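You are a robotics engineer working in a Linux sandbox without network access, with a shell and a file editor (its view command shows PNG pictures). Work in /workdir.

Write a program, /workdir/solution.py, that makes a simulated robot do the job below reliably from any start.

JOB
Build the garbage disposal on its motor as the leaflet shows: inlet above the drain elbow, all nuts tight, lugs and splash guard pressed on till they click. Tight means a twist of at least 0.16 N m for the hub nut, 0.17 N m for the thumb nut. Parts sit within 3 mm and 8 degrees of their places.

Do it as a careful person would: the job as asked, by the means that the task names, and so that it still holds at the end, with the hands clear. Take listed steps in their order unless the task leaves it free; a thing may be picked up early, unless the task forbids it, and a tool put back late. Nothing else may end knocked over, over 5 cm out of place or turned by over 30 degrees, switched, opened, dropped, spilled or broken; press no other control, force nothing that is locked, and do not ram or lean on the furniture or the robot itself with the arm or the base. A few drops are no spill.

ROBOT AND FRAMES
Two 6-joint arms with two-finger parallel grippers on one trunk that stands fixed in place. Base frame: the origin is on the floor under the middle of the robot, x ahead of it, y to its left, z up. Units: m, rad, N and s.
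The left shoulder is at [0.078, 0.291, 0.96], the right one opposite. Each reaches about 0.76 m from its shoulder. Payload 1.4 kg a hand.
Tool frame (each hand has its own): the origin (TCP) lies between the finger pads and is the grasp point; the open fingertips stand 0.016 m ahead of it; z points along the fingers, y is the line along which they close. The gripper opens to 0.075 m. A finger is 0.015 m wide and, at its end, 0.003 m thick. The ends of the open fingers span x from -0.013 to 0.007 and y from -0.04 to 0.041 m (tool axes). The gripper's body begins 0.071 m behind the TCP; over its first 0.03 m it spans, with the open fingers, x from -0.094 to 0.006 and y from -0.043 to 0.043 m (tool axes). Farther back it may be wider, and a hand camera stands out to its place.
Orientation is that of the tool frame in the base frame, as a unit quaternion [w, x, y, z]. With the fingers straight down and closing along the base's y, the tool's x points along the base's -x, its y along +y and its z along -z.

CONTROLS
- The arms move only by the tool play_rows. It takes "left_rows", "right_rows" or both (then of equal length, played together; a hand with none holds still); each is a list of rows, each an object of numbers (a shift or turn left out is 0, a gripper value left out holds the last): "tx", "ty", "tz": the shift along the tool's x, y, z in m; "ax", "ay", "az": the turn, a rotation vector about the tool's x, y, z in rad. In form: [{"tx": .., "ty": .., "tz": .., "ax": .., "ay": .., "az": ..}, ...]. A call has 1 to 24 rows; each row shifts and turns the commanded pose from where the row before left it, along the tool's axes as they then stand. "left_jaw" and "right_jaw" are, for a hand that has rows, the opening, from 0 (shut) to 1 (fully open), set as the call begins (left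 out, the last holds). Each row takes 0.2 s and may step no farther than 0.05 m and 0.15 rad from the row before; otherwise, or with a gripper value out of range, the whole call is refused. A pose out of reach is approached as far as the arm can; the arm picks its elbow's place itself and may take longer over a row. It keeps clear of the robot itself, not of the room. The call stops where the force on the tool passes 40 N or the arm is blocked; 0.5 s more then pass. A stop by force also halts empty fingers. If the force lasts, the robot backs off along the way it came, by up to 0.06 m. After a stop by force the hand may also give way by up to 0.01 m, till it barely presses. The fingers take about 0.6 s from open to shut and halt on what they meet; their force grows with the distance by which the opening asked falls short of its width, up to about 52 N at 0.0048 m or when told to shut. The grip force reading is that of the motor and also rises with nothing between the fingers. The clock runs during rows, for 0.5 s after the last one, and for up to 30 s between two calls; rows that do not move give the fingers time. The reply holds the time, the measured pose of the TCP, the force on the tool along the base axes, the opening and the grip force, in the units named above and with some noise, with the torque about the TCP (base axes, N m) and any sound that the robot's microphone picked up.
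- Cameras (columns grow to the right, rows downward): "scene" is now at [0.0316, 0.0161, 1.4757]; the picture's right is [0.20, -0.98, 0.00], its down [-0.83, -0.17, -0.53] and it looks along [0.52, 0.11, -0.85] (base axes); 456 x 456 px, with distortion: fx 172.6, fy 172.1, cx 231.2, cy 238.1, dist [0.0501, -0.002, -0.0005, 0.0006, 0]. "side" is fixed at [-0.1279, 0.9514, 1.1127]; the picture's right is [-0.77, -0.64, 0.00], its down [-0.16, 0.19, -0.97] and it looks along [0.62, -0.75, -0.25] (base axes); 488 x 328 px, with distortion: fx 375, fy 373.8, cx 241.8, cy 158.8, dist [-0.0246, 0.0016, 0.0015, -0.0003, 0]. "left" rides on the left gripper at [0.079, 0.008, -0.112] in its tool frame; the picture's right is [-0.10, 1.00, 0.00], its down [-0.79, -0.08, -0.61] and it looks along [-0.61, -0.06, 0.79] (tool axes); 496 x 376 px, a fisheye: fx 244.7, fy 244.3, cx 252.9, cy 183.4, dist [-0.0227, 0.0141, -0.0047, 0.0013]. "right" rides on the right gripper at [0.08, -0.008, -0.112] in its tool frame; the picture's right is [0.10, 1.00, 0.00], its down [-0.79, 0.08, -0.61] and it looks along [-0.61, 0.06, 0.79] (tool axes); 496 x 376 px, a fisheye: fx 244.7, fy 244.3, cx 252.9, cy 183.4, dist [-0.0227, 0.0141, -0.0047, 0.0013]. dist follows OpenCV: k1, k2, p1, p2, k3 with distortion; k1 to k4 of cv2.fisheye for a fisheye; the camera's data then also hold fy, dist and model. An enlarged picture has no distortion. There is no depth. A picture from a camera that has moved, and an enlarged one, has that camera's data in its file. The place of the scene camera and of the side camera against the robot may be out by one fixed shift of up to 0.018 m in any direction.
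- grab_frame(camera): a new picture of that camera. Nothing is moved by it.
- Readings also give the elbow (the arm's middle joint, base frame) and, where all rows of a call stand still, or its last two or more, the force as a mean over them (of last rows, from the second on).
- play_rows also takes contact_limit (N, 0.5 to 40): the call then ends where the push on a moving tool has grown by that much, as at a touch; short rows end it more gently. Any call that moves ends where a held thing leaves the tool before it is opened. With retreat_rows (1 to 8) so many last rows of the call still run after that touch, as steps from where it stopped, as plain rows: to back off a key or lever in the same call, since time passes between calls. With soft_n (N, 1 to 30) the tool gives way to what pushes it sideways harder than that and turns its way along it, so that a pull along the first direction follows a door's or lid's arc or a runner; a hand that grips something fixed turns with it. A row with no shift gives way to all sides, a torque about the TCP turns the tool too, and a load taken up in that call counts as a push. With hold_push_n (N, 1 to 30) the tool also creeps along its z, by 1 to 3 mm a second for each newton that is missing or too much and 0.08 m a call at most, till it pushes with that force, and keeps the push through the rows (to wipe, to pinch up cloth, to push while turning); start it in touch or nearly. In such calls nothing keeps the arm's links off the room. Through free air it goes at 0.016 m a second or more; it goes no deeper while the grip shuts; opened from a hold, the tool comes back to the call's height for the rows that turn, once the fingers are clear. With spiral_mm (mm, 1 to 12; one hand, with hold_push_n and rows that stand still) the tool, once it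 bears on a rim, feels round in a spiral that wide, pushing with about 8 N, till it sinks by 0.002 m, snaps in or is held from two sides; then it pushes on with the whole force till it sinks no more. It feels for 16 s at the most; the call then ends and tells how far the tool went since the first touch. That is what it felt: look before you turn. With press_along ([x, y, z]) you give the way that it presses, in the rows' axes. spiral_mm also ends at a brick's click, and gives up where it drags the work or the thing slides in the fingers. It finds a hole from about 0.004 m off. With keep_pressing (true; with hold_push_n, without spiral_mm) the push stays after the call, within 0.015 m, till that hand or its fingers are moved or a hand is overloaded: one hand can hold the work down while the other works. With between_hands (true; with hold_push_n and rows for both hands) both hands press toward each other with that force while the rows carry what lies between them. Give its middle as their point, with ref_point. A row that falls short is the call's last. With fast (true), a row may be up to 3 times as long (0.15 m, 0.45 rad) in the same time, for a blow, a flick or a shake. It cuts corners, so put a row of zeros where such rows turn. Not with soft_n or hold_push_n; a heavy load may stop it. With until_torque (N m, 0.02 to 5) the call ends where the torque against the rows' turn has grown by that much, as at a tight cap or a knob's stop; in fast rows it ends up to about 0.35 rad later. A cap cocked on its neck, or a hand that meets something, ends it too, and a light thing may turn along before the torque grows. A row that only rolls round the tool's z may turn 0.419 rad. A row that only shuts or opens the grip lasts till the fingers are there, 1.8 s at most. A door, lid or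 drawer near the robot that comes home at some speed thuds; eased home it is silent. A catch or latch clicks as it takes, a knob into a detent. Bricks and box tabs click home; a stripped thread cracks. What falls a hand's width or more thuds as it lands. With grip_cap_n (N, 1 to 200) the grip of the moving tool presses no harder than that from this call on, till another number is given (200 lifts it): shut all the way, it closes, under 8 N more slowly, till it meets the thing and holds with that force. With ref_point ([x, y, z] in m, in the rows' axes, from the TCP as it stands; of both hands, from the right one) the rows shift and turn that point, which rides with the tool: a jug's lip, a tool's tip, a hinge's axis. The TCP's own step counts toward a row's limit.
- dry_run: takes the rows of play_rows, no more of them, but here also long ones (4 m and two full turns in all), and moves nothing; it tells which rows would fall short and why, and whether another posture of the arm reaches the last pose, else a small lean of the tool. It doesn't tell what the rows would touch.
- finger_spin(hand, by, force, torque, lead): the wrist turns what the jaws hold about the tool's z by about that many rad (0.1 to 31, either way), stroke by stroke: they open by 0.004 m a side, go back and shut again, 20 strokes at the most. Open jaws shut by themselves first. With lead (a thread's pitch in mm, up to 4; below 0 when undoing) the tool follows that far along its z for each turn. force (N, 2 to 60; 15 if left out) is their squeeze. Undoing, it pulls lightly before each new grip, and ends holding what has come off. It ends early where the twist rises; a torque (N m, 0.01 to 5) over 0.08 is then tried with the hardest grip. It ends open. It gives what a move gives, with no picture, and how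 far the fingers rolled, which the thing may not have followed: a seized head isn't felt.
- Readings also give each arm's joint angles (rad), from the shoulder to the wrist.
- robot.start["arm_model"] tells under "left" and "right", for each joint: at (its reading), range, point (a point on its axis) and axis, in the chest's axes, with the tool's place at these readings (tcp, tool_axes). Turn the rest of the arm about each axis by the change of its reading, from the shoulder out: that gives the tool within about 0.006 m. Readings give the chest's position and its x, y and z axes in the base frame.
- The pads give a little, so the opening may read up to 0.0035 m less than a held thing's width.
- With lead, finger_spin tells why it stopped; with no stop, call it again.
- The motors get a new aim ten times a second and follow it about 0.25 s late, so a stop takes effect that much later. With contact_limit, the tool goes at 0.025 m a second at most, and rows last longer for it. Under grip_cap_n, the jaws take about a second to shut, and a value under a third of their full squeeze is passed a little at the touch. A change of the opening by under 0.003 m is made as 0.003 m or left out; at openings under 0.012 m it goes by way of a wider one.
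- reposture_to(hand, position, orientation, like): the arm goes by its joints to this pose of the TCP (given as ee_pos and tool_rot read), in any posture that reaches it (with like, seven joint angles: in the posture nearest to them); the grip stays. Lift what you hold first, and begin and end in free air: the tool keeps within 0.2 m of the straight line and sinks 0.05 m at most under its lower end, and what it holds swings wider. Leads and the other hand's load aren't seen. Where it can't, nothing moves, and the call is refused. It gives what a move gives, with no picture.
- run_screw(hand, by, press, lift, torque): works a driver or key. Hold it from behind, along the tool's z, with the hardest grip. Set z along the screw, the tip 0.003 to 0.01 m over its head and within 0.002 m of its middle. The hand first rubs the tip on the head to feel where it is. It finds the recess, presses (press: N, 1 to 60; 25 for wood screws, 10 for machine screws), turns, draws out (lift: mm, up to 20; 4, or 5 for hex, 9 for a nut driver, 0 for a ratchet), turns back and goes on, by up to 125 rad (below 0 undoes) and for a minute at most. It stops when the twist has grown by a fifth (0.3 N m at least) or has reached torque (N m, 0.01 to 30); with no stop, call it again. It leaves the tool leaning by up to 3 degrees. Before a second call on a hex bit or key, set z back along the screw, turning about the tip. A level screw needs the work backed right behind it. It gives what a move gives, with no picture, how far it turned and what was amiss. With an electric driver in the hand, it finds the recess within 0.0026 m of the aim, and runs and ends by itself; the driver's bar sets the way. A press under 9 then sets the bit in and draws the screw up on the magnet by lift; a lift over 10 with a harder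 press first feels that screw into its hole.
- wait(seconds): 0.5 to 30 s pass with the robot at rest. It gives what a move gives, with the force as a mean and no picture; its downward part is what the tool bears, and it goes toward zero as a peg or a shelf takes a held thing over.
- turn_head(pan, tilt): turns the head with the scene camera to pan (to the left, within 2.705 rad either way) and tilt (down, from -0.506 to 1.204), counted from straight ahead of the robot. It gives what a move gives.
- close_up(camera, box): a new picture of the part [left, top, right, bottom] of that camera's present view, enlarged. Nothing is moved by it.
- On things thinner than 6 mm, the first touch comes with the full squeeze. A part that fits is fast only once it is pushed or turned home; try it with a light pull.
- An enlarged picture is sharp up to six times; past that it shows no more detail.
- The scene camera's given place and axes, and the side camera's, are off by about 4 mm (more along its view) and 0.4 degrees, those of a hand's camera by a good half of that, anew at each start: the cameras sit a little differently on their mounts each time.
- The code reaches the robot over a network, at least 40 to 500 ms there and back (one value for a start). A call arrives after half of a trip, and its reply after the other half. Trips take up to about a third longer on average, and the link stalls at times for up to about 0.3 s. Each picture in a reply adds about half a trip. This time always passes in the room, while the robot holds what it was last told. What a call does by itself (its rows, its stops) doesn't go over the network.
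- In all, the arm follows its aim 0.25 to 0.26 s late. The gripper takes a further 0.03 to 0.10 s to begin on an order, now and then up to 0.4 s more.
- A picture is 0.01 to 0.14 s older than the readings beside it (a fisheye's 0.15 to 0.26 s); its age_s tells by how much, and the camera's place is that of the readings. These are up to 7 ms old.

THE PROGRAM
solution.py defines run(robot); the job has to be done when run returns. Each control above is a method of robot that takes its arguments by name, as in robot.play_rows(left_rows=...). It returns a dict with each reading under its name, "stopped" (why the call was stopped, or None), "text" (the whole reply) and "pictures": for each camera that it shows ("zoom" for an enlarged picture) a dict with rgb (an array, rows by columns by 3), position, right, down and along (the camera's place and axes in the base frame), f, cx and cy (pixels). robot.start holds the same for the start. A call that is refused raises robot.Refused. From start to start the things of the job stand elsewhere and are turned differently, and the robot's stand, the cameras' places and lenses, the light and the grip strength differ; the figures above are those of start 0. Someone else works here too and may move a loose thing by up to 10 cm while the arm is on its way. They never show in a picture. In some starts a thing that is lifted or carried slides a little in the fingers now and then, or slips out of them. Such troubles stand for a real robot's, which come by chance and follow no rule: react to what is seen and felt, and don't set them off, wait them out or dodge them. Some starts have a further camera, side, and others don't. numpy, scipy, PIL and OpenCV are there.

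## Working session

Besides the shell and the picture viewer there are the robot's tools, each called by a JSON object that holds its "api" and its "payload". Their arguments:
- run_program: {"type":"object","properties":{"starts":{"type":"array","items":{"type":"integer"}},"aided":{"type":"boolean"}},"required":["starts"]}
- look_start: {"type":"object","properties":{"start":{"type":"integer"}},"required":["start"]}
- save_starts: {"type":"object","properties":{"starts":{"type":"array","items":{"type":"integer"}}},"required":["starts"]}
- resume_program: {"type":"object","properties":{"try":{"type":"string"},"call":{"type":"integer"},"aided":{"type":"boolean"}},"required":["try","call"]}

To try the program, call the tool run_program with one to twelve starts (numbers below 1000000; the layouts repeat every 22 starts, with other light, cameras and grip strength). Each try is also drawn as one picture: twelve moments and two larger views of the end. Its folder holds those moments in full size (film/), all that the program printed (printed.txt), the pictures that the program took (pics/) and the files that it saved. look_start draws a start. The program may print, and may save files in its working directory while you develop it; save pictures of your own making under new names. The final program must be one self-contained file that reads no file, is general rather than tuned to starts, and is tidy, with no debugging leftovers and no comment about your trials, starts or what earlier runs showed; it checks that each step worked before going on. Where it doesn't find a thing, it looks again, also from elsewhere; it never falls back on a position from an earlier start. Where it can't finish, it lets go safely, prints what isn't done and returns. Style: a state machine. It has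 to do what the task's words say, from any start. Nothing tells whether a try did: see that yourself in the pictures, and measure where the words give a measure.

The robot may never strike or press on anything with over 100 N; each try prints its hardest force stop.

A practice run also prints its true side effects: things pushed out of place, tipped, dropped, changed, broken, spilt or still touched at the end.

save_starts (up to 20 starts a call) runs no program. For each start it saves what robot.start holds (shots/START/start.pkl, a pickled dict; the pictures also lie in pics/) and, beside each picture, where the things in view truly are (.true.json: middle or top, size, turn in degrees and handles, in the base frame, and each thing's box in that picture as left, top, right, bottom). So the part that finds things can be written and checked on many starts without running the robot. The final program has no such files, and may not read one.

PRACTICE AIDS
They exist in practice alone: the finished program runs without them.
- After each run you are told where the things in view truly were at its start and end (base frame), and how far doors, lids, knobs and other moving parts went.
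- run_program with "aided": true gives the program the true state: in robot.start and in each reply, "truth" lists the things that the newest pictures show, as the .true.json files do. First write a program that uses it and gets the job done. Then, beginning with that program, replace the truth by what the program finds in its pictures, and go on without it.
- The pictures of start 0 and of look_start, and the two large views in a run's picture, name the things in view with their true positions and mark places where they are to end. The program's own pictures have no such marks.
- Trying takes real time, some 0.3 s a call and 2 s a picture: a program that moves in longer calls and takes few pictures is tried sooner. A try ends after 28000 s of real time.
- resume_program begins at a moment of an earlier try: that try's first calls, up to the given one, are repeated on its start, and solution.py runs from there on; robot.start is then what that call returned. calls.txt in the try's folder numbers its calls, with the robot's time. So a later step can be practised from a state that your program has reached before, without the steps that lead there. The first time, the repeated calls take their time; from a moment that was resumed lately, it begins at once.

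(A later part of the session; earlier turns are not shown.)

```bash
cd /workdir; mkdir -p dev view; cat > dev/overview.py <<'E'
import pickle, json, numpy as np, cv2, glob
allth={}
for s in range(22):
    st=pickle.load(open(f'shots/{s}/start.pkl','rb'))
    th=json.load(open(f'shots/{s}/pics/000_scene.true.json'))['things']
    print('start',s,'cams',list(st['pictures']),st['left_ee_pos'],st['right_ee_pos'],st['head pan, tilt'],st['chest position'])
    for t in th:
        allth.setdefault(t['name'],[]).append(t['centre']+[t['yaw'],t['tilt']]+t['size'])
    if s<22:
        print('   ',' | '.join(f"{t['name'].split()[-1]} {t['centre'][0]:.2f},{t['centre'][1]:.2f},{t['yaw']:.0f}" for t in th), th[0]['foot_top_z'])
for k,v in allth.items():
    v=np.array(v); print(k,len(v),v.min(0),v.max(0))
E
python3 dev/overview.py
python3 - <<'E'
import cv2,numpy as np
ims=[cv2.imread(f'/workdir/shots/{s}/pics/000_scene.png') for s in range(12)]
ims=[cv2.resize(i,(456,456)) for i in ims]
cv2.imwrite('/workdir/view/a.png',np.vstack([np.hstack(ims[i*4:i*4+4]) for i in range(3)]))
E
```

```text
start 0 cams ['scene', 'right', 'left', 'side'] [0.2944, 0.1573, 1.0273] [0.2558, -0.0986, 1.0269] [0.204, 1.011] [-0.0001, -0.0, 0.9601]
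    motor 0.57,0.06,-5 | seal 0.74,0.20,79 | turntable 0.64,-0.13,-94 | ring 0.40,0.31,-93 | gasket 0.39,0.53,9 | hopper 0.71,0.46,102 | ring 0.64,-0.30,-105 | stopper 0.49,-0.33,-65 | lug 0.41,0.19,-138 | lug 0.34,-0.06,-13 | nut 0.35,-0.18,44 | nut 0.36,-0.01,-172 | nut 0.39,0.09,-165 | nut 0.36,0.04,58 | guard 0.48,-0.17,101 [0.74, 0.905]
start 1 cams ['scene', 'right', 'left', 'side'] [0.2946, 0.1599, 1.026] [0.2734, -0.4507, 1.0235] [0.218, 0.995] [-0.0001, -0.0001, 0.96]
    motor 0.55,0.09,-90 | seal 0.33,0.18,61 | turntable 0.59,-0.11,171 | ring 0.36,0.30,167 | gasket 0.42,0.48,-95 | hopper 0.63,0.35,168 | ring 0.65,-0.30,89 | stopper 0.40,-0.12,66 | lug 0.42,0.14,116 | lug 0.38,0.08,-91 | nut 0.48,0.28,-45 | nut 0.36,-0.24,-84 | nut 0.32,-0.08,-113 | nut 0.39,-0.20,95 | guard 0.50,-0.27,-145 [0.74, 0.905]
start 2 cams ['scene', 'right', 'left', 'side'] [0.297, 0.4469, 1.027] [0.3985, -0.299, 0.8834] [0.403, 0.935] [-0.0, -0.0, 0.9599]
    motor 0.49,0.34,-90 | seal 0.63,0.53,-152 | turntable 0.56,0.11,5 | ring 0.34,0.55,-90 | gasket 0.36,0.72,160 | hopper 0.61,0.70,94 | ring 0.55,-0.08,12 | stopper 0.43,0.13,160 | lug 0.33,0.45,-147 | lug 0.62,0.28,159 | nut 0.36,0.27,67 | nut 0.30,0.22,19 | nut 0.34,0.17,91 | nut 0.36,0.22,7 | guard 0.39,-0.06,122 [0.74, 0.905]
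start 3 cams ['scene', 'right', 'left', 'side'] [0.2721, 0.4517, 1.0255] [0.2841, -0.1766, 1.0268] [0.035, 0.829] [0.0, 0.0, 0.9599]
    motor 0.62,0.08,20 | seal 0.36,0.23,40 | turntable 0.68,-0.17,-48 | ring 0.47,0.29,4 | gasket 0.56,0.59,-93 | hopper 0.79,0.37,137 | ring 0.65,-0.41,174 | stopper 0.51,-0.11,-64 | lug 0.39,-0.18,-11 | lug 0.44,0.04,59 | nut 0.41,0.18,146 | nut 0.42,-0.09,-171 | nut 0.43,-0.29,-56 | nut 0.36,-0.28,-67 | guard 0.52,-0.28,-90 [0.74, 0.905]
start 4 cams ['scene', 'right', 'left', 'side'] [0.3046, 0.3005, 1.0231] [0.2859, -0.1794, 1.0258] [0.012, 1.065] [-0.0001, 0.0, 0.9601]
    motor 0.59,0.06,-94 | seal 0.31,0.29,-173 | turntable 0.61,-0.22,-51 | ring 0.33,0.15,147 | gasket 0.39,0.40,91 | hopper 0.68,0.34,170 | ring 0.59,-0.47,-17 | stopper 0.45,-0.16,-44 | lug 0.43,0.05,-93 | lug 0.43,-0.26,89 | nut 0.37,-0.01,-146 | nut 0.33,-0.11,-112 | nut 0.43,-0.01,21 | nut 0.31,-0.01,147 | guard 0.43,-0.37,-168 [0.74, 0.905]
start 5 cams ['scene', 'right', 'left', 'side'] [0.3045, 0.2483, 1.0264] [0.2629, -0.0738, 1.0263] [0.176, 1.002] [0.0001, 0.0, 0.9601]
    motor 0.64,0.21,13 | seal 0.43,0.09,122 | turntable 0.55,-0.01,-66 | ring 0.32,0.39,173 | gasket 0.37,0.64,48 | hopper 0.63,0.48,-25 | ring 0.58,-0.27,-39 | stopper 0.41,-0.15,158 | lug 0.27,0.18,-111 | lug 0.42,0.21,18 | nut 0.33,-0.08,-88 | nut 0.34,-0.01,-117 | nut 0.30,-0.18,63 | nut 0.30,-0.29,108 | guard 0.40,-0.30,-80 [0.74, 0.905]
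start 6 cams ['scene', 'right', 'left', 'side'] [0.2851, 0.1736, 1.0268] [0.3964, -0.3001, 0.8838] [0.183, 0.815] [0.0, -0.0002, 0.96]
    motor 0.65,0.18,176 | seal 0.49,0.16,-84 | turntable 0.61,-0.05,81 | ring 0.47,0.40,175 | gasket 0.48,0.59,40 | hopper 0.79,0.48,-11 | ring 0.66,-0.34,-155 | stopper 0.46,-0.07,-102 | lug 0.43,0.11,7 | lug 0.39,0.33,89 | nut 0.37,-0.24,-138 | nut 0.39,0.12,-166 | nut 0.40,-0.17,-88 | nut 0.38,0.04,98 | guard 0.49,-0.28,83 [0.74, 0.905]
start 7 cams ['scene', 'right', 'left', 'side'] [0.2776, 0.1842, 1.0255] [0.399, -0.3007, 0.8836] [0.23, 1.084] [0.0001, 0.0001, 0.9599]
    motor 0.55,0.14,-90 | seal 0.67,0.16,-37 | turntable 0.60,-0.06,-72 | ring 0.39,0.41,-81 | gasket 0.45,0.66,38 | hopper 0.68,0.41,-113 | ring 0.62,-0.27,-137 | stopper 0.38,-0.06,114 | lug 0.36,0.22,60 | lug 0.38,0.03,123 | nut 0.42,0.13,174 | nut 0.37,0.28,-123 | nut 0.36,0.12,-140 | nut 0.33,-0.14,75 | guard 0.44,-0.21,98 [0.74, 0.905]
start 8 cams ['scene', 'right', 'left', 'side'] [0.2643, 0.4617, 1.0252] [0.2869, -0.1651, 1.0272] [0.047, 1.051] [0.0, 0.0001, 0.9599]
    motor 0.57,0.09,167 | seal 0.39,0.09,-132 | turntable 0.63,-0.11,-173 | ring 0.41,0.30,-81 | gasket 0.42,0.56,67 | hopper 0.67,0.41,-52 | ring 0.61,-0.27,-138 | stopper 0.43,-0.15,111 | lug 0.58,0.24,-119 | lug 0.40,0.14,8 | nut 0.34,0.10,-112 | nut 0.35,-0.35,102 | nut 0.44,-0.38,-110 | nut 0.43,-0.07,-134 | guard 0.46,-0.27,-90 [0.74, 0.905]
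start 9 cams ['scene', 'right', 'left', 'side'] [0.3004, 0.2566, 1.0268] [0.3924, -0.302, 0.8846] [0.25, 1.012] [-0.0001, 0.0001, 0.96]
    motor 0.58,0.25,-171 | seal 0.41,0.30,-56 | turntable 0.63,0.00,5 | ring 0.36,0.44,-62 | gasket 0.41,0.64,178 | hopper 0.63,0.51,-67 | ring 0.55,-0.21,-75 | stopper 0.31,0.11,-28 | lug 0.50,0.02,82 | lug 0.40,0.23,-49 | nut 0.34,0.31,65 | nut 0.54,0.10,-36 | nut 0.46,-0.03,-73 | nut 0.50,-0.11,7 | guard 0.39,-0.12,-84 [0.74, 0.905]
start 10 cams ['scene', 'right', 'left', 'side'] [0.2939, 0.1592, 1.0259] [0.2727, -0.449, 1.023] [0.112, 0.916] [-0.0001, 0.0, 0.9601]
    motor 0.54,0.09,-90 | seal 0.37,0.12,-88 | turntable 0.62,-0.12,-43 | ring 0.40,0.30,-90 | gasket 0.43,0.59,105 | hopper 0.62,0.37,69 | ring 0.62,-0.29,-34 | stopper 0.49,-0.15,-89 | lug 0.38,0.44,166 | lug 0.33,0.08,-48 | nut 0.38,0.07,-41 | nut 0.31,-0.10,-131 | nut 0.40,-0.06,37 | nut 0.33,-0.30,-28 | guard 0.44,-0.31,-80 [0.74, 0.905]
start 11 cams ['scene', 'right', 'left', 'side'] [0.2293, 0.3214, 1.0253] [0.3964, -0.3023, 0.8837] [0.335, 1.145] [0.0001, 0.0, 0.9601]
    motor 0.49,0.30,-91 | seal 0.34,0.33,165 | turntable 0.57,0.07,11 | ring 0.33,0.52,-168 | gasket 0.39,0.72,6 | hopper 0.66,0.59,7 | ring 0.59,-0.10,-6 | stopper 0.44,0.08,-79 | lug 0.37,0.27,146 | lug 0.64,0.37,-172 | nut 0.28,0.26,-71 | nut 0.45,0.49,-81 | nut 0.33,0.17,54 | nut 0.29,0.40,-45 | guard 0.45,-0.14,174 [0.74, 0.905]
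start 12 cams ['scene', 'right', 'left', 'side'] [0.2779, 0.1848, 1.0272] [0.3989, -0.3001, 0.8834] [0.225, 0.923] [0.0002, 0.0001, 0.96]
    motor 0.56,0.22,98 | seal 0.35,0.24,-21 | turntable 0.61,0.01,20 | ring 0.35,0.42,103 | gasket 0.34,0.65,-53 | hopper 0.58,0.54,141 | ring 0.61,-0.22,-114 | stopper 0.47,-0.05,89 | lug 0.43,0.03,-95 | lug 0.41,0.14,91 | nut 0.36,0.18,-42 | nut 0.41,0.19,94 | nut 0.38,-0.03,179 | nut 0.32,-0.01,-115 | guard 0.45,-0.29,160 [0.74, 0.905]
start 13 cams ['scene', 'right', 'left', 'side'] [0.2576, 0.0882, 1.0276] [0.2888, -0.1622, 1.0269] [0.164, 0.986] [-0.0, -0.0, 0.96]
    motor 0.62,0.10,170 | seal 0.38,0.10,172 | turntable 0.63,-0.09,93 | ring 0.39,0.26,-75 | gasket 0.36,0.47,-5 | hopper 0.60,0.38,-149 | ring 0.61,-0.38,33 | stopper 0.50,-0.12,-113 | lug 0.33,0.08,71 | lug 0.42,0.04,-59 | nut 0.44,0.09,72 | nut 0.33,-0.02,-171 | nut 0.42,-0.19,-134 | nut 0.36,0.03,-93 | guard 0.43,-0.34,84 [0.74, 0.905]
start 14 cams ['scene', 'right', 'left', 'side'] [0.2717, 0.2849, 1.0252] [0.3981, -0.3026, 0.883] [0.394, 1.08] [-0.0001, 0.0003, 0.9599]
    motor 0.45,0.28,-88 | seal 0.24,0.34,-27 | turntable 0.46,0.08,-97 | ring 0.31,0.54,-94 | gasket 0.35,0.76,-73 | hopper 0.55,0.53,163 | ring 0.51,-0.14,95 | stopper 0.34,0.05,94 | lug 0.29,0.33,-147 | lug 0.30,0.21,30 | nut 0.24,0.02,-63 | nut 0.32,0.26,-156 | nut 0.58,0.23,178 | nut 0.31,0.14,-74 | guard 0.35,-0.10,-84 [0.74, 0.905]
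start 15 cams ['scene', 'right', 'left', 'side'] [0.2984, 0.4414, 1.0253] [0.3981, -0.3025, 0.8832] [0.878, 1.028] [-0.0, 0.0002, 0.9601]
    motor 0.39,0.44,-47 | seal 0.30,0.21,65 | turntable 0.61,0.36,92 | ring 0.14,0.55,-31 | gasket -0.03,0.64,138 | hopper 0.21,0.78,-70 | ring 0.72,0.24,44 | stopper 0.50,0.20,-51 | lug 0.28,0.55,158 | lug 0.29,0.30,51 | nut 0.37,0.24,-38 | nut 0.49,0.11,134 | nut 0.48,0.05,-89 | nut 0.41,0.21,-134 | guard 0.61,0.13,145 [0.74, 0.905]
start 16 cams ['scene', 'right', 'left', 'side'] [0.2618, 0.0739, 1.0265] [0.2583, -0.4673, 1.0245] [0.099, 1.002] [-0.0001, 0.0, 0.9601]
    motor 0.57,0.02,-92 | seal 0.34,-0.10,83 | turntable 0.67,-0.20,-94 | ring 0.38,0.24,-73 | gasket 0.46,0.46,-101 | hopper 0.65,0.28,-1 | ring 0.60,-0.42,163 | stopper 0.47,-0.18,163 | lug 0.42,-0.04,102 | lug 0.37,0.10,-164 | nut 0.38,0.02,-113 | nut 0.33,-0.37,63 | nut 0.38,-0.04,-74 | nut 0.56,-0.22,-89 | guard 0.45,-0.35,-10 [0.74, 0.905]
start 17 cams ['scene', 'right', 'left', 'side'] [0.3078, 0.3022, 1.0256] [0.2524, -0.3019, 1.0255] [-0.531, 1.04] [-0.0001, 0.0, 0.9601]
    motor 0.49,-0.37,-136 | seal 0.48,-0.19,15 | turntable 0.36,-0.55,-135 | ring 0.57,-0.07,-44 | gasket 0.72,0.07,-118 | hopper 0.77,-0.19,-27 | ring 0.24,-0.67,-139 | stopper 0.06,-0.48,-149 | lug 0.47,-0.03,-36 | lug 0.27,-0.29,-89 | nut 0.54,-0.17,91 | nut 0.32,-0.45,-167 | nut 0.40,-0.23,-78 | nut 0.35,-0.21,-69 | guard 0.16,-0.56,-130 [0.74, 0.905]
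start 18 cams ['scene', 'right', 'left', 'side'] [0.3077, 0.3001, 1.0227] [0.2828, -0.2794, 1.0246] [-0.229, 1.114] [-0.0003, -0.0001, 0.96]
    motor 0.49,-0.16,-90 | seal 0.32,-0.05,-116 | turntable 0.51,-0.36,91 | ring 0.30,0.06,-2 | gasket 0.31,0.24,-48 | hopper 0.61,0.17,142 | ring 0.54,-0.52,177 | stopper 0.32,-0.25,-70 | lug 0.45,0.06,12 | lug 0.66,-0.16,-118 | nut 0.31,-0.55,-175 | nut 0.31,-0.42,64 | nut 0.40,-0.01,-164 | nut 0.28,-0.48,39 | guard 0.41,-0.50,-87 [0.74, 0.905]
start 19 cams ['scene', 'right', 'left', 'side'] [0.2411, 0.4838, 1.0246] [0.2617, -0.0764, 1.0263] [0.159, 1.025] [0.0001, 0.0, 0.96]
    motor 0.59,0.08,-92 | seal 0.46,0.07,-39 | turntable 0.63,-0.14,-96 | ring 0.44,0.35,-113 | gasket 0.49,0.62,-102 | hopper 0.78,0.34,-106 | ring 0.62,-0.34,88 | stopper 0.37,-0.12,-3 | lug 0.42,0.24,-33 | lug 0.38,-0.06,-179 | nut 0.40,0.07,-118 | nut 0.38,0.12,75 | nut 0.53,0.24,-127 | nut 0.43,-0.01,-37 | guard 0.46,-0.33,72 [0.74, 0.905]
start 20 cams ['scene', 'right', 'left', 'side'] [0.2961, 0.1593, 1.0261] [0.2565, -0.0985, 1.026] [0.026, 0.977] [-0.0001, -0.0, 0.9601]
    motor 0.56,0.07,-88 | seal 0.36,0.16,34 | turntable 0.61,-0.12,-90 | ring 0.40,0.31,-98 | gasket 0.39,0.54,-130 | hopper 0.62,0.41,-73 | ring 0.61,-0.28,-14 | stopper 0.39,-0.15,-75 | lug 0.67,0.23,133 | lug 0.31,0.12,-86 | nut 0.50,-0.11,57 | nut 0.42,0.09,137 | nut 0.36,-0.31,123 | nut 0.33,0.02,-150 | guard 0.46,-0.40,-70 [0.74, 0.905]
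start 21 cams ['scene', 'right', 'left', 'side'] [0.3079, 0.2985, 1.0249] [0.2816, -0.4166, 1.0259] [-0.534, 1.033] [-0.0002, 0.0001, 0.9601]
    motor 0.48,-0.29,-135 | seal 0.30,-0.14,42 | turntable 0.41,-0.47,-135 | ring 0.52,-0.01,-133 | gasket 0.67,0.12,49 | hopper 0.75,-0.21,-147 | ring 0.27,-0.61,145 | stopper 0.23,-0.34,57 | lug 0.28,-0.28,-8 | lug 0.33,-0.36,127 | nut 0.25,-0.21,104 | nut 0.58,-0.12,-150 | nut 0.42,-0.11,-114 | nut 0.35,-0.20,45 | guard 0.14,-0.52,63 | leaflet 0.52,-0.62,-134 [0.74, 0.905]
disposal motor 22 [ 3.92e-01 -3.71e-01  8.23e-01 -1.71e+02  0.00e+00  2.33e-01  1.85e-01
  1.65e-01] [6.49e-01 4.42e-01 8.23e-01 1.76e+02 0.00e+00 2.33e-01 1.85e-01 1.65e-01]
shaft seal 22 [ 2.39e-01 -1.88e-01  7.45e-01 -1.73e+02  0.00e+00  2.80e-02  2.80e-02
  1.00e-02] [7.40e-01 5.32e-01 7.45e-01 1.72e+02 0.00e+00 2.80e-02 2.80e-02 1.00e-02]
turntable 22 [ 3.57e-01 -5.52e-01  7.48e-01 -1.73e+02  0.00e+00  1.00e-01  1.00e-01
  1.60e-02] [6.78e-01 3.61e-01 7.48e-01 1.71e+02 0.00e+00 1.00e-01 1.00e-01 1.60e-02]
grind ring 22 [ 1.38e-01 -7.30e-02  7.56e-01 -1.68e+02  0.00e+00  1.11e-01  1.11e-01
  3.20e-02] [5.73e-01 5.50e-01 7.56e-01 1.75e+02 0.00e+00 1.11e-01 1.11e-01 3.20e-02]
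chamber gasket 22 [-2.90e-02  7.10e-02  7.44e-01 -1.30e+02  0.00e+00  1.34e-01  1.34e-01
  9.00e-03] [7.16e-01 7.62e-01 7.44e-01 1.78e+02 0.00e+00 1.34e-01 1.34e-01 9.00e-03]
disposal hopper 22 [ 2.13e-01 -2.07e-01  7.82e-01 -1.49e+02  0.00e+00  1.89e-01  1.86e-01
  8.40e-02] [7.90e-01 7.77e-01 7.82e-01 1.70e+02 0.00e+00 1.89e-01 1.86e-01 8.40e-02]
mounting ring 22 [ 2.40e-01 -6.73e-01  7.48e-01 -1.55e+02  0.00e+00  1.22e-01  1.21e-01
  1.60e-02] [7.21e-01 2.40e-01 7.48e-01 1.77e+02 0.00e+00 1.22e-01 1.21e-01 1.60e-02]
disposal stopper 22 [ 6.20e-02 -4.83e-01  7.55e-01 -1.49e+02  0.00e+00  7.00e-02  7.00e-02
  3.00e-02] [5.13e-01 2.00e-01 7.55e-01 1.63e+02 0.00e+00 7.00e-02 7.00e-02 3.00e-02]
swivel lug 44 [ 2.65e-01 -3.57e-01  7.45e-01 -1.79e+02  0.00e+00  2.60e-02  1.30e-02
  1.10e-02] [6.65e-01 5.50e-01 7.45e-01 1.66e+02 0.00e+00 2.60e-02 1.30e-02 1.10e-02]
hub nut 22 [ 2.38e-01 -5.49e-01  7.46e-01 -1.75e+02  0.00e+00  2.60e-02  2.30e-02
  1.30e-02] [5.43e-01 3.06e-01 7.46e-01 1.74e+02 0.00e+00 2.60e-02 2.30e-02 1.30e-02]
thumb nut 66 [ 2.79e-01 -4.81e-01  7.54e-01 -1.72e+02  0.00e+00  2.50e-02  2.50e-02
  2.80e-02] [5.79e-01 4.94e-01 7.54e-01 1.79e+02 0.00e+00 2.50e-02 2.50e-02 2.80e-02]
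splash guard 22 [ 1.38e-01 -5.62e-01  7.50e-01 -1.68e+02  0.00e+00  1.00e-01  1.00e-01
  2.00e-02] [6.08e-01 1.32e-01 7.50e-01 1.74e+02 0.00e+00 1.00e-01 1.00e-01 2.00e-02]
disposal leaflet 1 [   0.523   -0.618    0.873 -134.       0.       0.42     0.193    0.265] [   0.523   -0.618    0.873 -134.       0.       0.42     0.193    0.265]
```

View /workdir/view/a.png

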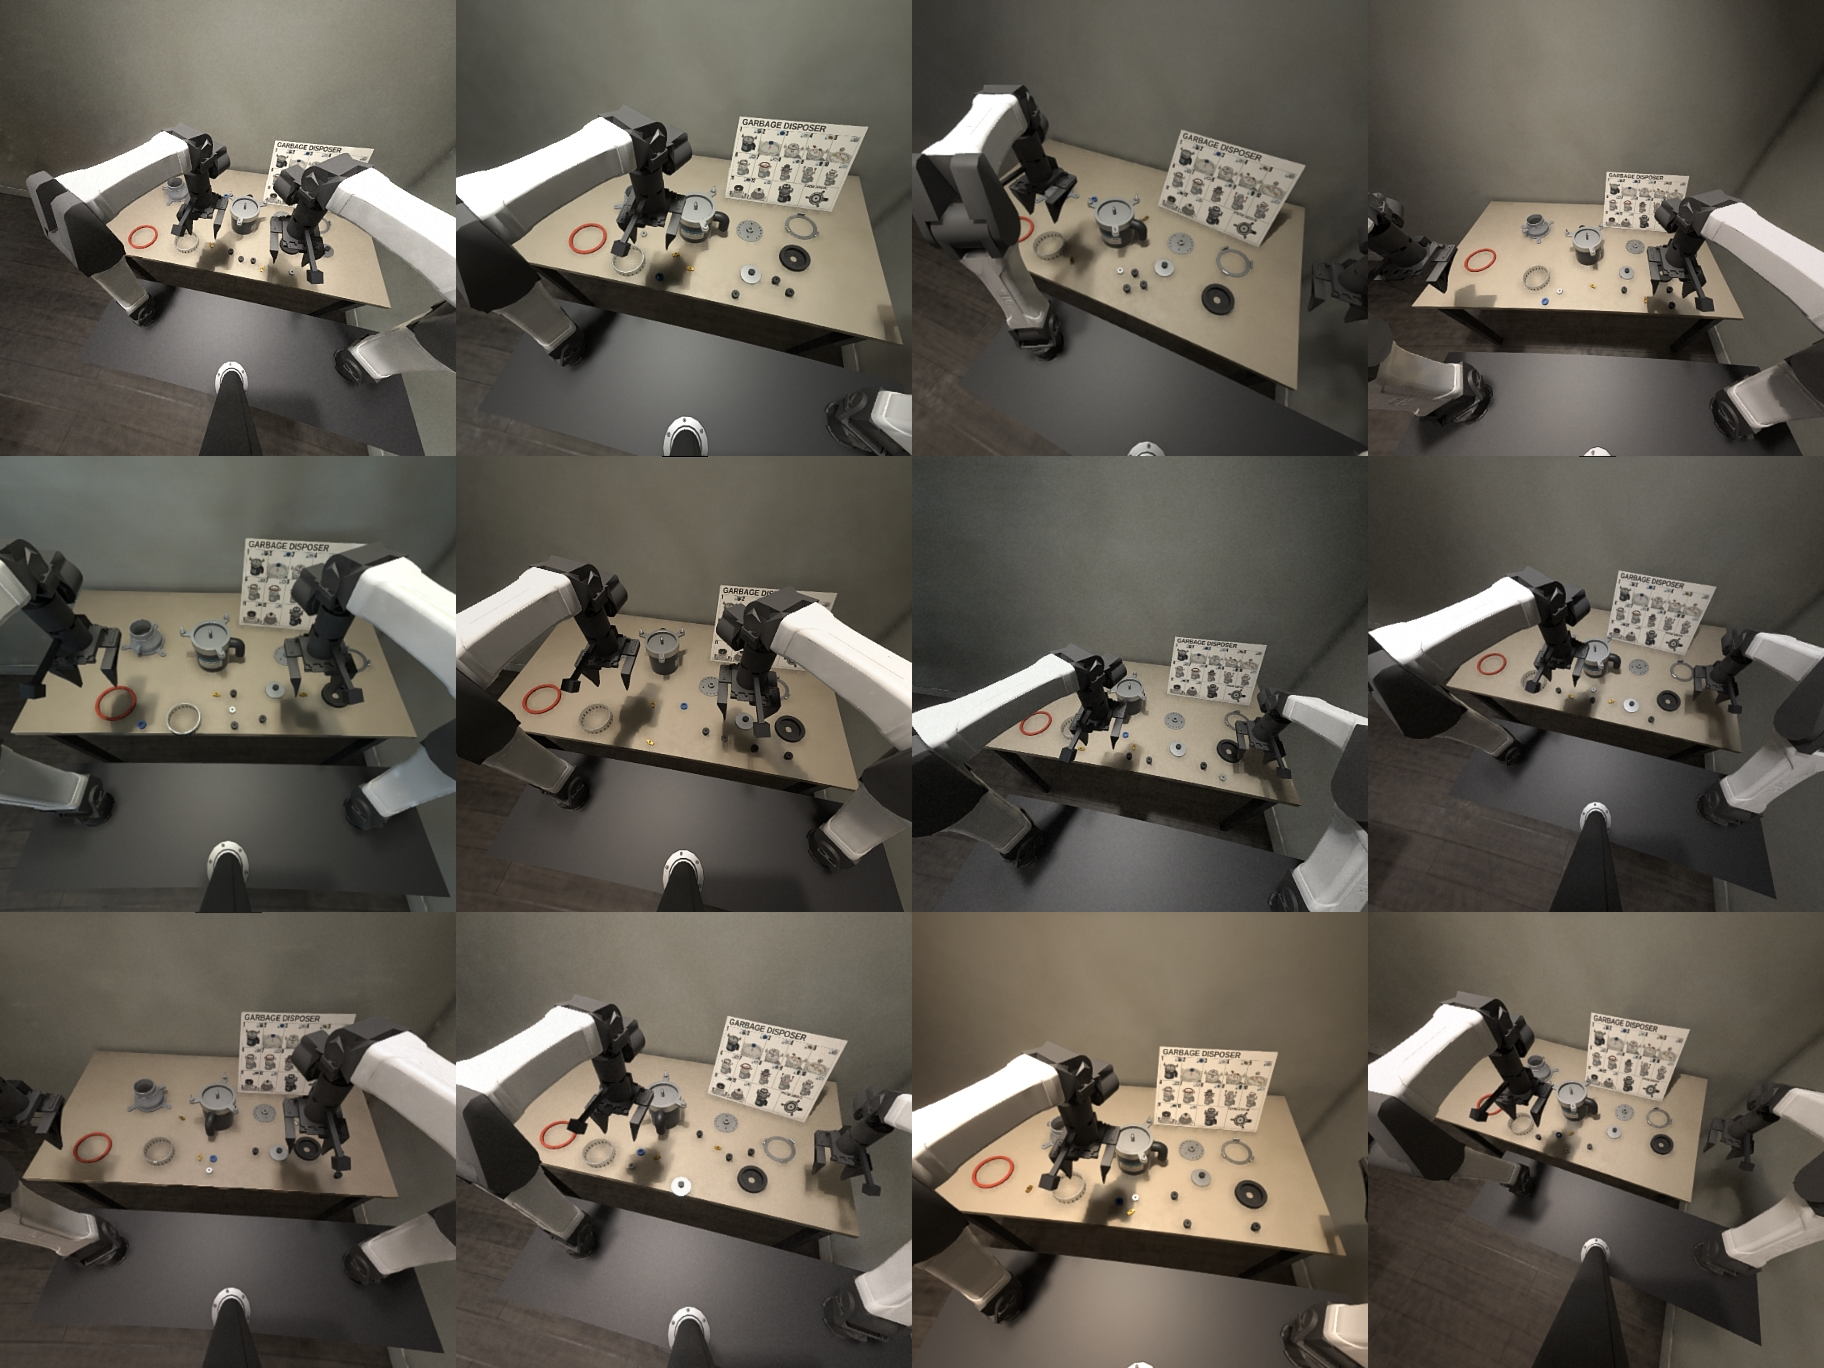

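```bash
cd /workdir; cat > solution.py <<'E'
import numpy as np
def run(robot):
    r = robot.close_up(camera='scene', box=[262,108,422,222])
    print(r['text'])
    for k,p in r['pictures'].items(): print(k,{a:(b if a!='rgb' else b.shape) for a,b in p.items()})
    for box in ([268,112,348,172],[335,112,415,172],[268,155,348,215],[325,160,405,220],[205,175,285,250],[270,205,370,305]):
        r = robot.close_up(camera='scene', box=box)
        print(r['pictures']['zoom']['rgb'].shape, r['t'] if 't' in r else None)
    print(r.keys())
    print(r.get('truth'))
E
```

```text
(no output)
```

{"api": "run_program", "payload": {"starts": [1], "aided": true}}

```text
start 1: the program ran to its end; ended at 2 s after 7 calls; force stops 0; side effects: none; picture: runs/004_start1/film.png
truly, at the start (base frame, m): disposal motor middle [0.545, 0.089, 0.823], turned -90.0 degrees; shaft seal middle [0.326, 0.177, 0.745], turned 61.0 degrees; turntable middle [0.586, -0.106, 0.748], turned 171.0 degrees; grind ring middle [0.359, 0.296, 0.756], turned 167.0 degrees; chamber gasket middle [0.419, 0.481, 0.744], turned -95.0 degrees; disposal hopper middle [0.627, 0.346, 0.782], turned 168.0 degrees; mounting ring middle [0.649, -0.296, 0.748], turned 89.0 degrees; disposal stopper middle [0.403, -0.122, 0.755], turned 66.0 degrees; swivel lug middle [0.421, 0.143, 0.745], turned 116.0 degrees; swivel lug middle [0.377, 0.082, 0.745], turned -91.0 degrees; hub nut middle [0.481, 0.284, 0.746], turned -45.0 degrees; thumb nut middle [0.36, -0.243, 0.754], turned -84.0 degrees; thumb nut middle [0.316, -0.078, 0.754], turned -113.0 degrees; thumb nut middle [0.393, -0.201, 0.754], turned 95.0 degrees; splash guard middle [0.497, -0.265, 0.75], turned -145.0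 degrees
truly, at the end (base frame, m): disposal motor middle [0.545, 0.089, 0.823], turned -90.0 degrees; shaft seal middle [0.326, 0.177, 0.745], turned 61.0 degrees; turntable middle [0.586, -0.106, 0.748], turned 171.0 degrees; grind ring middle [0.359, 0.296, 0.756], turned 167.0 degrees; chamber gasket middle [0.419, 0.481, 0.744], turned -95.0 degrees; disposal hopper middle [0.627, 0.346, 0.782], turned 168.0 degrees; mounting ring middle [0.649, -0.296, 0.748], turned 89.0 degrees; disposal stopper middle [0.403, -0.122, 0.755], turned 66.0 degrees; swivel lug middle [0.421, 0.143, 0.745], turned 116.0 degrees; swivel lug middle [0.377, 0.082, 0.745], turned -91.0 degrees; hub nut middle [0.481, 0.284, 0.746], turned -45.0 degrees; thumb nut middle [0.36, -0.243, 0.754], turned -84.0 degrees; thumb nut middle [0.316, -0.078, 0.754], turned -113.0 degrees; thumb nut middle [0.393, -0.201, 0.754], turned 95.0 degrees; splash guard middle [0.497, -0.265, 0.75], turned -145.0 degrees
-0.8191, -0.1815, -0.5442]), 'along': array([ 0.5313,  0.1177, -0.839 ]), 'f': 677.7, 'cx': -89.4, 'cy': 440.3, 'age_s': 0.115, 'rgb': (456, 456, 3)}
(456, 456, 3) None
(456, 456, 3) None
(456, 456, 3) None
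(456, 456, 3) None
(456, 456, 3) None
(456, 456, 3) None
dict_keys(['stopped', 'text', '4.57 times; it has an f, cx and cy of its own', 'truth', 'pictures'])
[{'name': 'disposal motor', 'centre': [0.545, 0.089, 0.823], 'size': [0.233, 0.185, 0.165], 'yaw': -90.0, 'tilt': 0, 'foot_top_z': [0.74, 0.905]}, {'name': 'shaft seal', 'centre': [0.326, 0.177, 0.745], 'size': [0.028, 0.028, 0.01], 'yaw': 61.0, 'tilt': 0, 'foot_top_z': [0.74, 0.75]}, {'name': 'turntable', 'centre': [0.586, -0.106, 0.748], 'size': [0.1, 0.1, 0.016], 'yaw': 171.0, 'tilt': 0, 'foot_top_z': [0.74, 0.756]}, {'name': 'grind ring', 'centre': [0.359, 0.296, 0.756], 'size': [0.111, 0.111, 0.032], 'yaw': 167.0, 'tilt': 0, 'foot_top_z': [0.74, 0.772]}, {'name': 'chamber gasket', 'centre': [0.419, 0.481, 0.744], 'size': [0.134, 0.134, 0.009], 'yaw': -95.0, 'tilt': 0, 'foot_top_z': [0.74, 0.749]}, {'name': 'disposal hopper', 'centre': [0.627, 0.346, 0.782], 'size': [0.189, 0.186, 0.084], 'yaw': 168.0, 'tilt': 0, 'foot_top_z': [0.74, 0.824]}, {'name': 'mounting ring', 'centre': [0.649, -0.296, 0.748], 'size': [0.122, 0.121, 0.016], 'yaw': 89.0, 'tilt': 0, 'foot_top_z': [0.74, 0.756]}, {'name': 'disposal stopper', 'centre': [0.403, -0.122, 0.755], 'size': [0.07, 0.07, 0.03], 'yaw': 66.0, 'tilt': 0, 'foot_top_z': [0.74, 0.77]}, {'name': 'swivel lug', 'centre': [0.421, 0.143, 0.745], 'size': [0.026, 0.013, 0.011], 'yaw': 116.0, 'tilt': 0, 'foot_top_z': [0.74, 0.751]}, {'name': 'swivel lug', 'centre': [0.377, 0.082, 0.745], 'size': [0.026, 0.013, 0.011], 'yaw': -91.0, 'tilt': 0, 'foot_top_z': [0.74, 0.751]}, {'name': 'hub nut', 'centre': [0.481, 0.284, 0.746], 'size': [0.026, 0.023, 0.013], 'yaw': -45.0, 'tilt': 0, 'foot_top_z': [0.74, 0.753]}, {'name': 'thumb nut', 'centre': [0.36, -0.243, 0.754], 'size': [0.025, 0.025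, 0.028], 'yaw': -84.0, 'tilt': 0, 'foot_top_z': [0.74, 0.768]}, {'name': 'thumb nut', 'centre': [0.316, -0.078, 0.754], 'size': [0.025, 0.025, 0.028], 'yaw': -113.0, 'tilt': 0, 'foot_top_z': [0.74, 0.768]}, {'name': 'thumb nut', 'centre': [0.393, -0.201, 0.754], 'size': [0.025, 0.025, 0.028], 'yaw': 95.0, 'tilt': 0, 'foot_top_z': [0.74, 0.768]}, {'name': 'splash guard', 'centre': [0.497, -0.265, 0.75], 'size': [0.1, 0.1, 0.02], 'yaw': -145.0, 'tilt': 0, 'foot_top_z': [0.74, 0.76]}]
```

```bash
cd /workdir; ls -R runs/004_start1; cat runs/004_start1/printed.txt | head -5; cat runs/004_start1/calls.txt; python3 - <<'E'
import cv2,numpy as np,glob
f=sorted(glob.glob('/workdir/runs/004_start1/pics/*zoom*.png'))
print(f)
ims=[cv2.resize(cv2.imread(x),None,fx=2,fy=2,interpolation=cv2.INTER_CUBIC) for x in f]
cv2.imwrite('/workdir/view/a.png',np.vstack([np.hstack(ims[1:3]),np.hstack(ims[3:5])]))
cv2.imwrite('/workdir/view/b.png',np.hstack(ims[5:7]))
E
```

```text
runs/004_start1:
calls.txt
film
film.png
pics
printed.txt
solution.py

runs/004_start1/film:
00_0s.png
01_0s.png
02_0s.png
03_0s.png
04_0s.png
05_0s.png
06_2s.png
07_2s.png
08_2s.png
09_2s.png
10_2s.png
11_2s.png

runs/004_start1/pics:
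000_left.json
000_left.png
000_right.json
000_right.png
000_scene.json
000_scene.png
000_side.json
000_side.png
001_zoom.json
001_zoom.png
002_zoom.json
002_zoom.png
003_zoom.json
003_zoom.png
004_zoom.json
004_zoom.png
005_zoom.json
005_zoom.png
006_zoom.json
006_zoom.png
007_zoom.json
007_zoom.png
2.95 times; it has an f, cx and cy of its own
zoom {'position': array([0.0325, 0.0174, 1.4769]), 'right': array([ 0.2164, -0.9763,  0.    ]), 'down': array([-0.8191, -0.1815, -0.5442]), 'along': array([ 0.5313,  0.1177, -0.839 ]), 'f': 677.7, 'cx': -89.4, 'cy': 440.3, 'age_s': 0.115, 'rgb': (456, 456, 3)}
(456, 456, 3) None
(456, 456, 3) None
(456, 456, 3) None
1 0.1 s close_up
2 0.3 s close_up
3 0.6 s close_up
4 0.8 s close_up
5 1.1 s close_up
6 1.3 s close_up
7 1.6 s close_up
['/workdir/runs/004_start1/pics/001_zoom.png', '/workdir/runs/004_start1/pics/002_zoom.png', '/workdir/runs/004_start1/pics/003_zoom.png', '/workdir/runs/004_start1/pics/004_zoom.png', '/workdir/runs/004_start1/pics/005_zoom.png', '/workdir/runs/004_start1/pics/006_zoom.png', '/workdir/runs/004_start1/pics/007_zoom.png']
```

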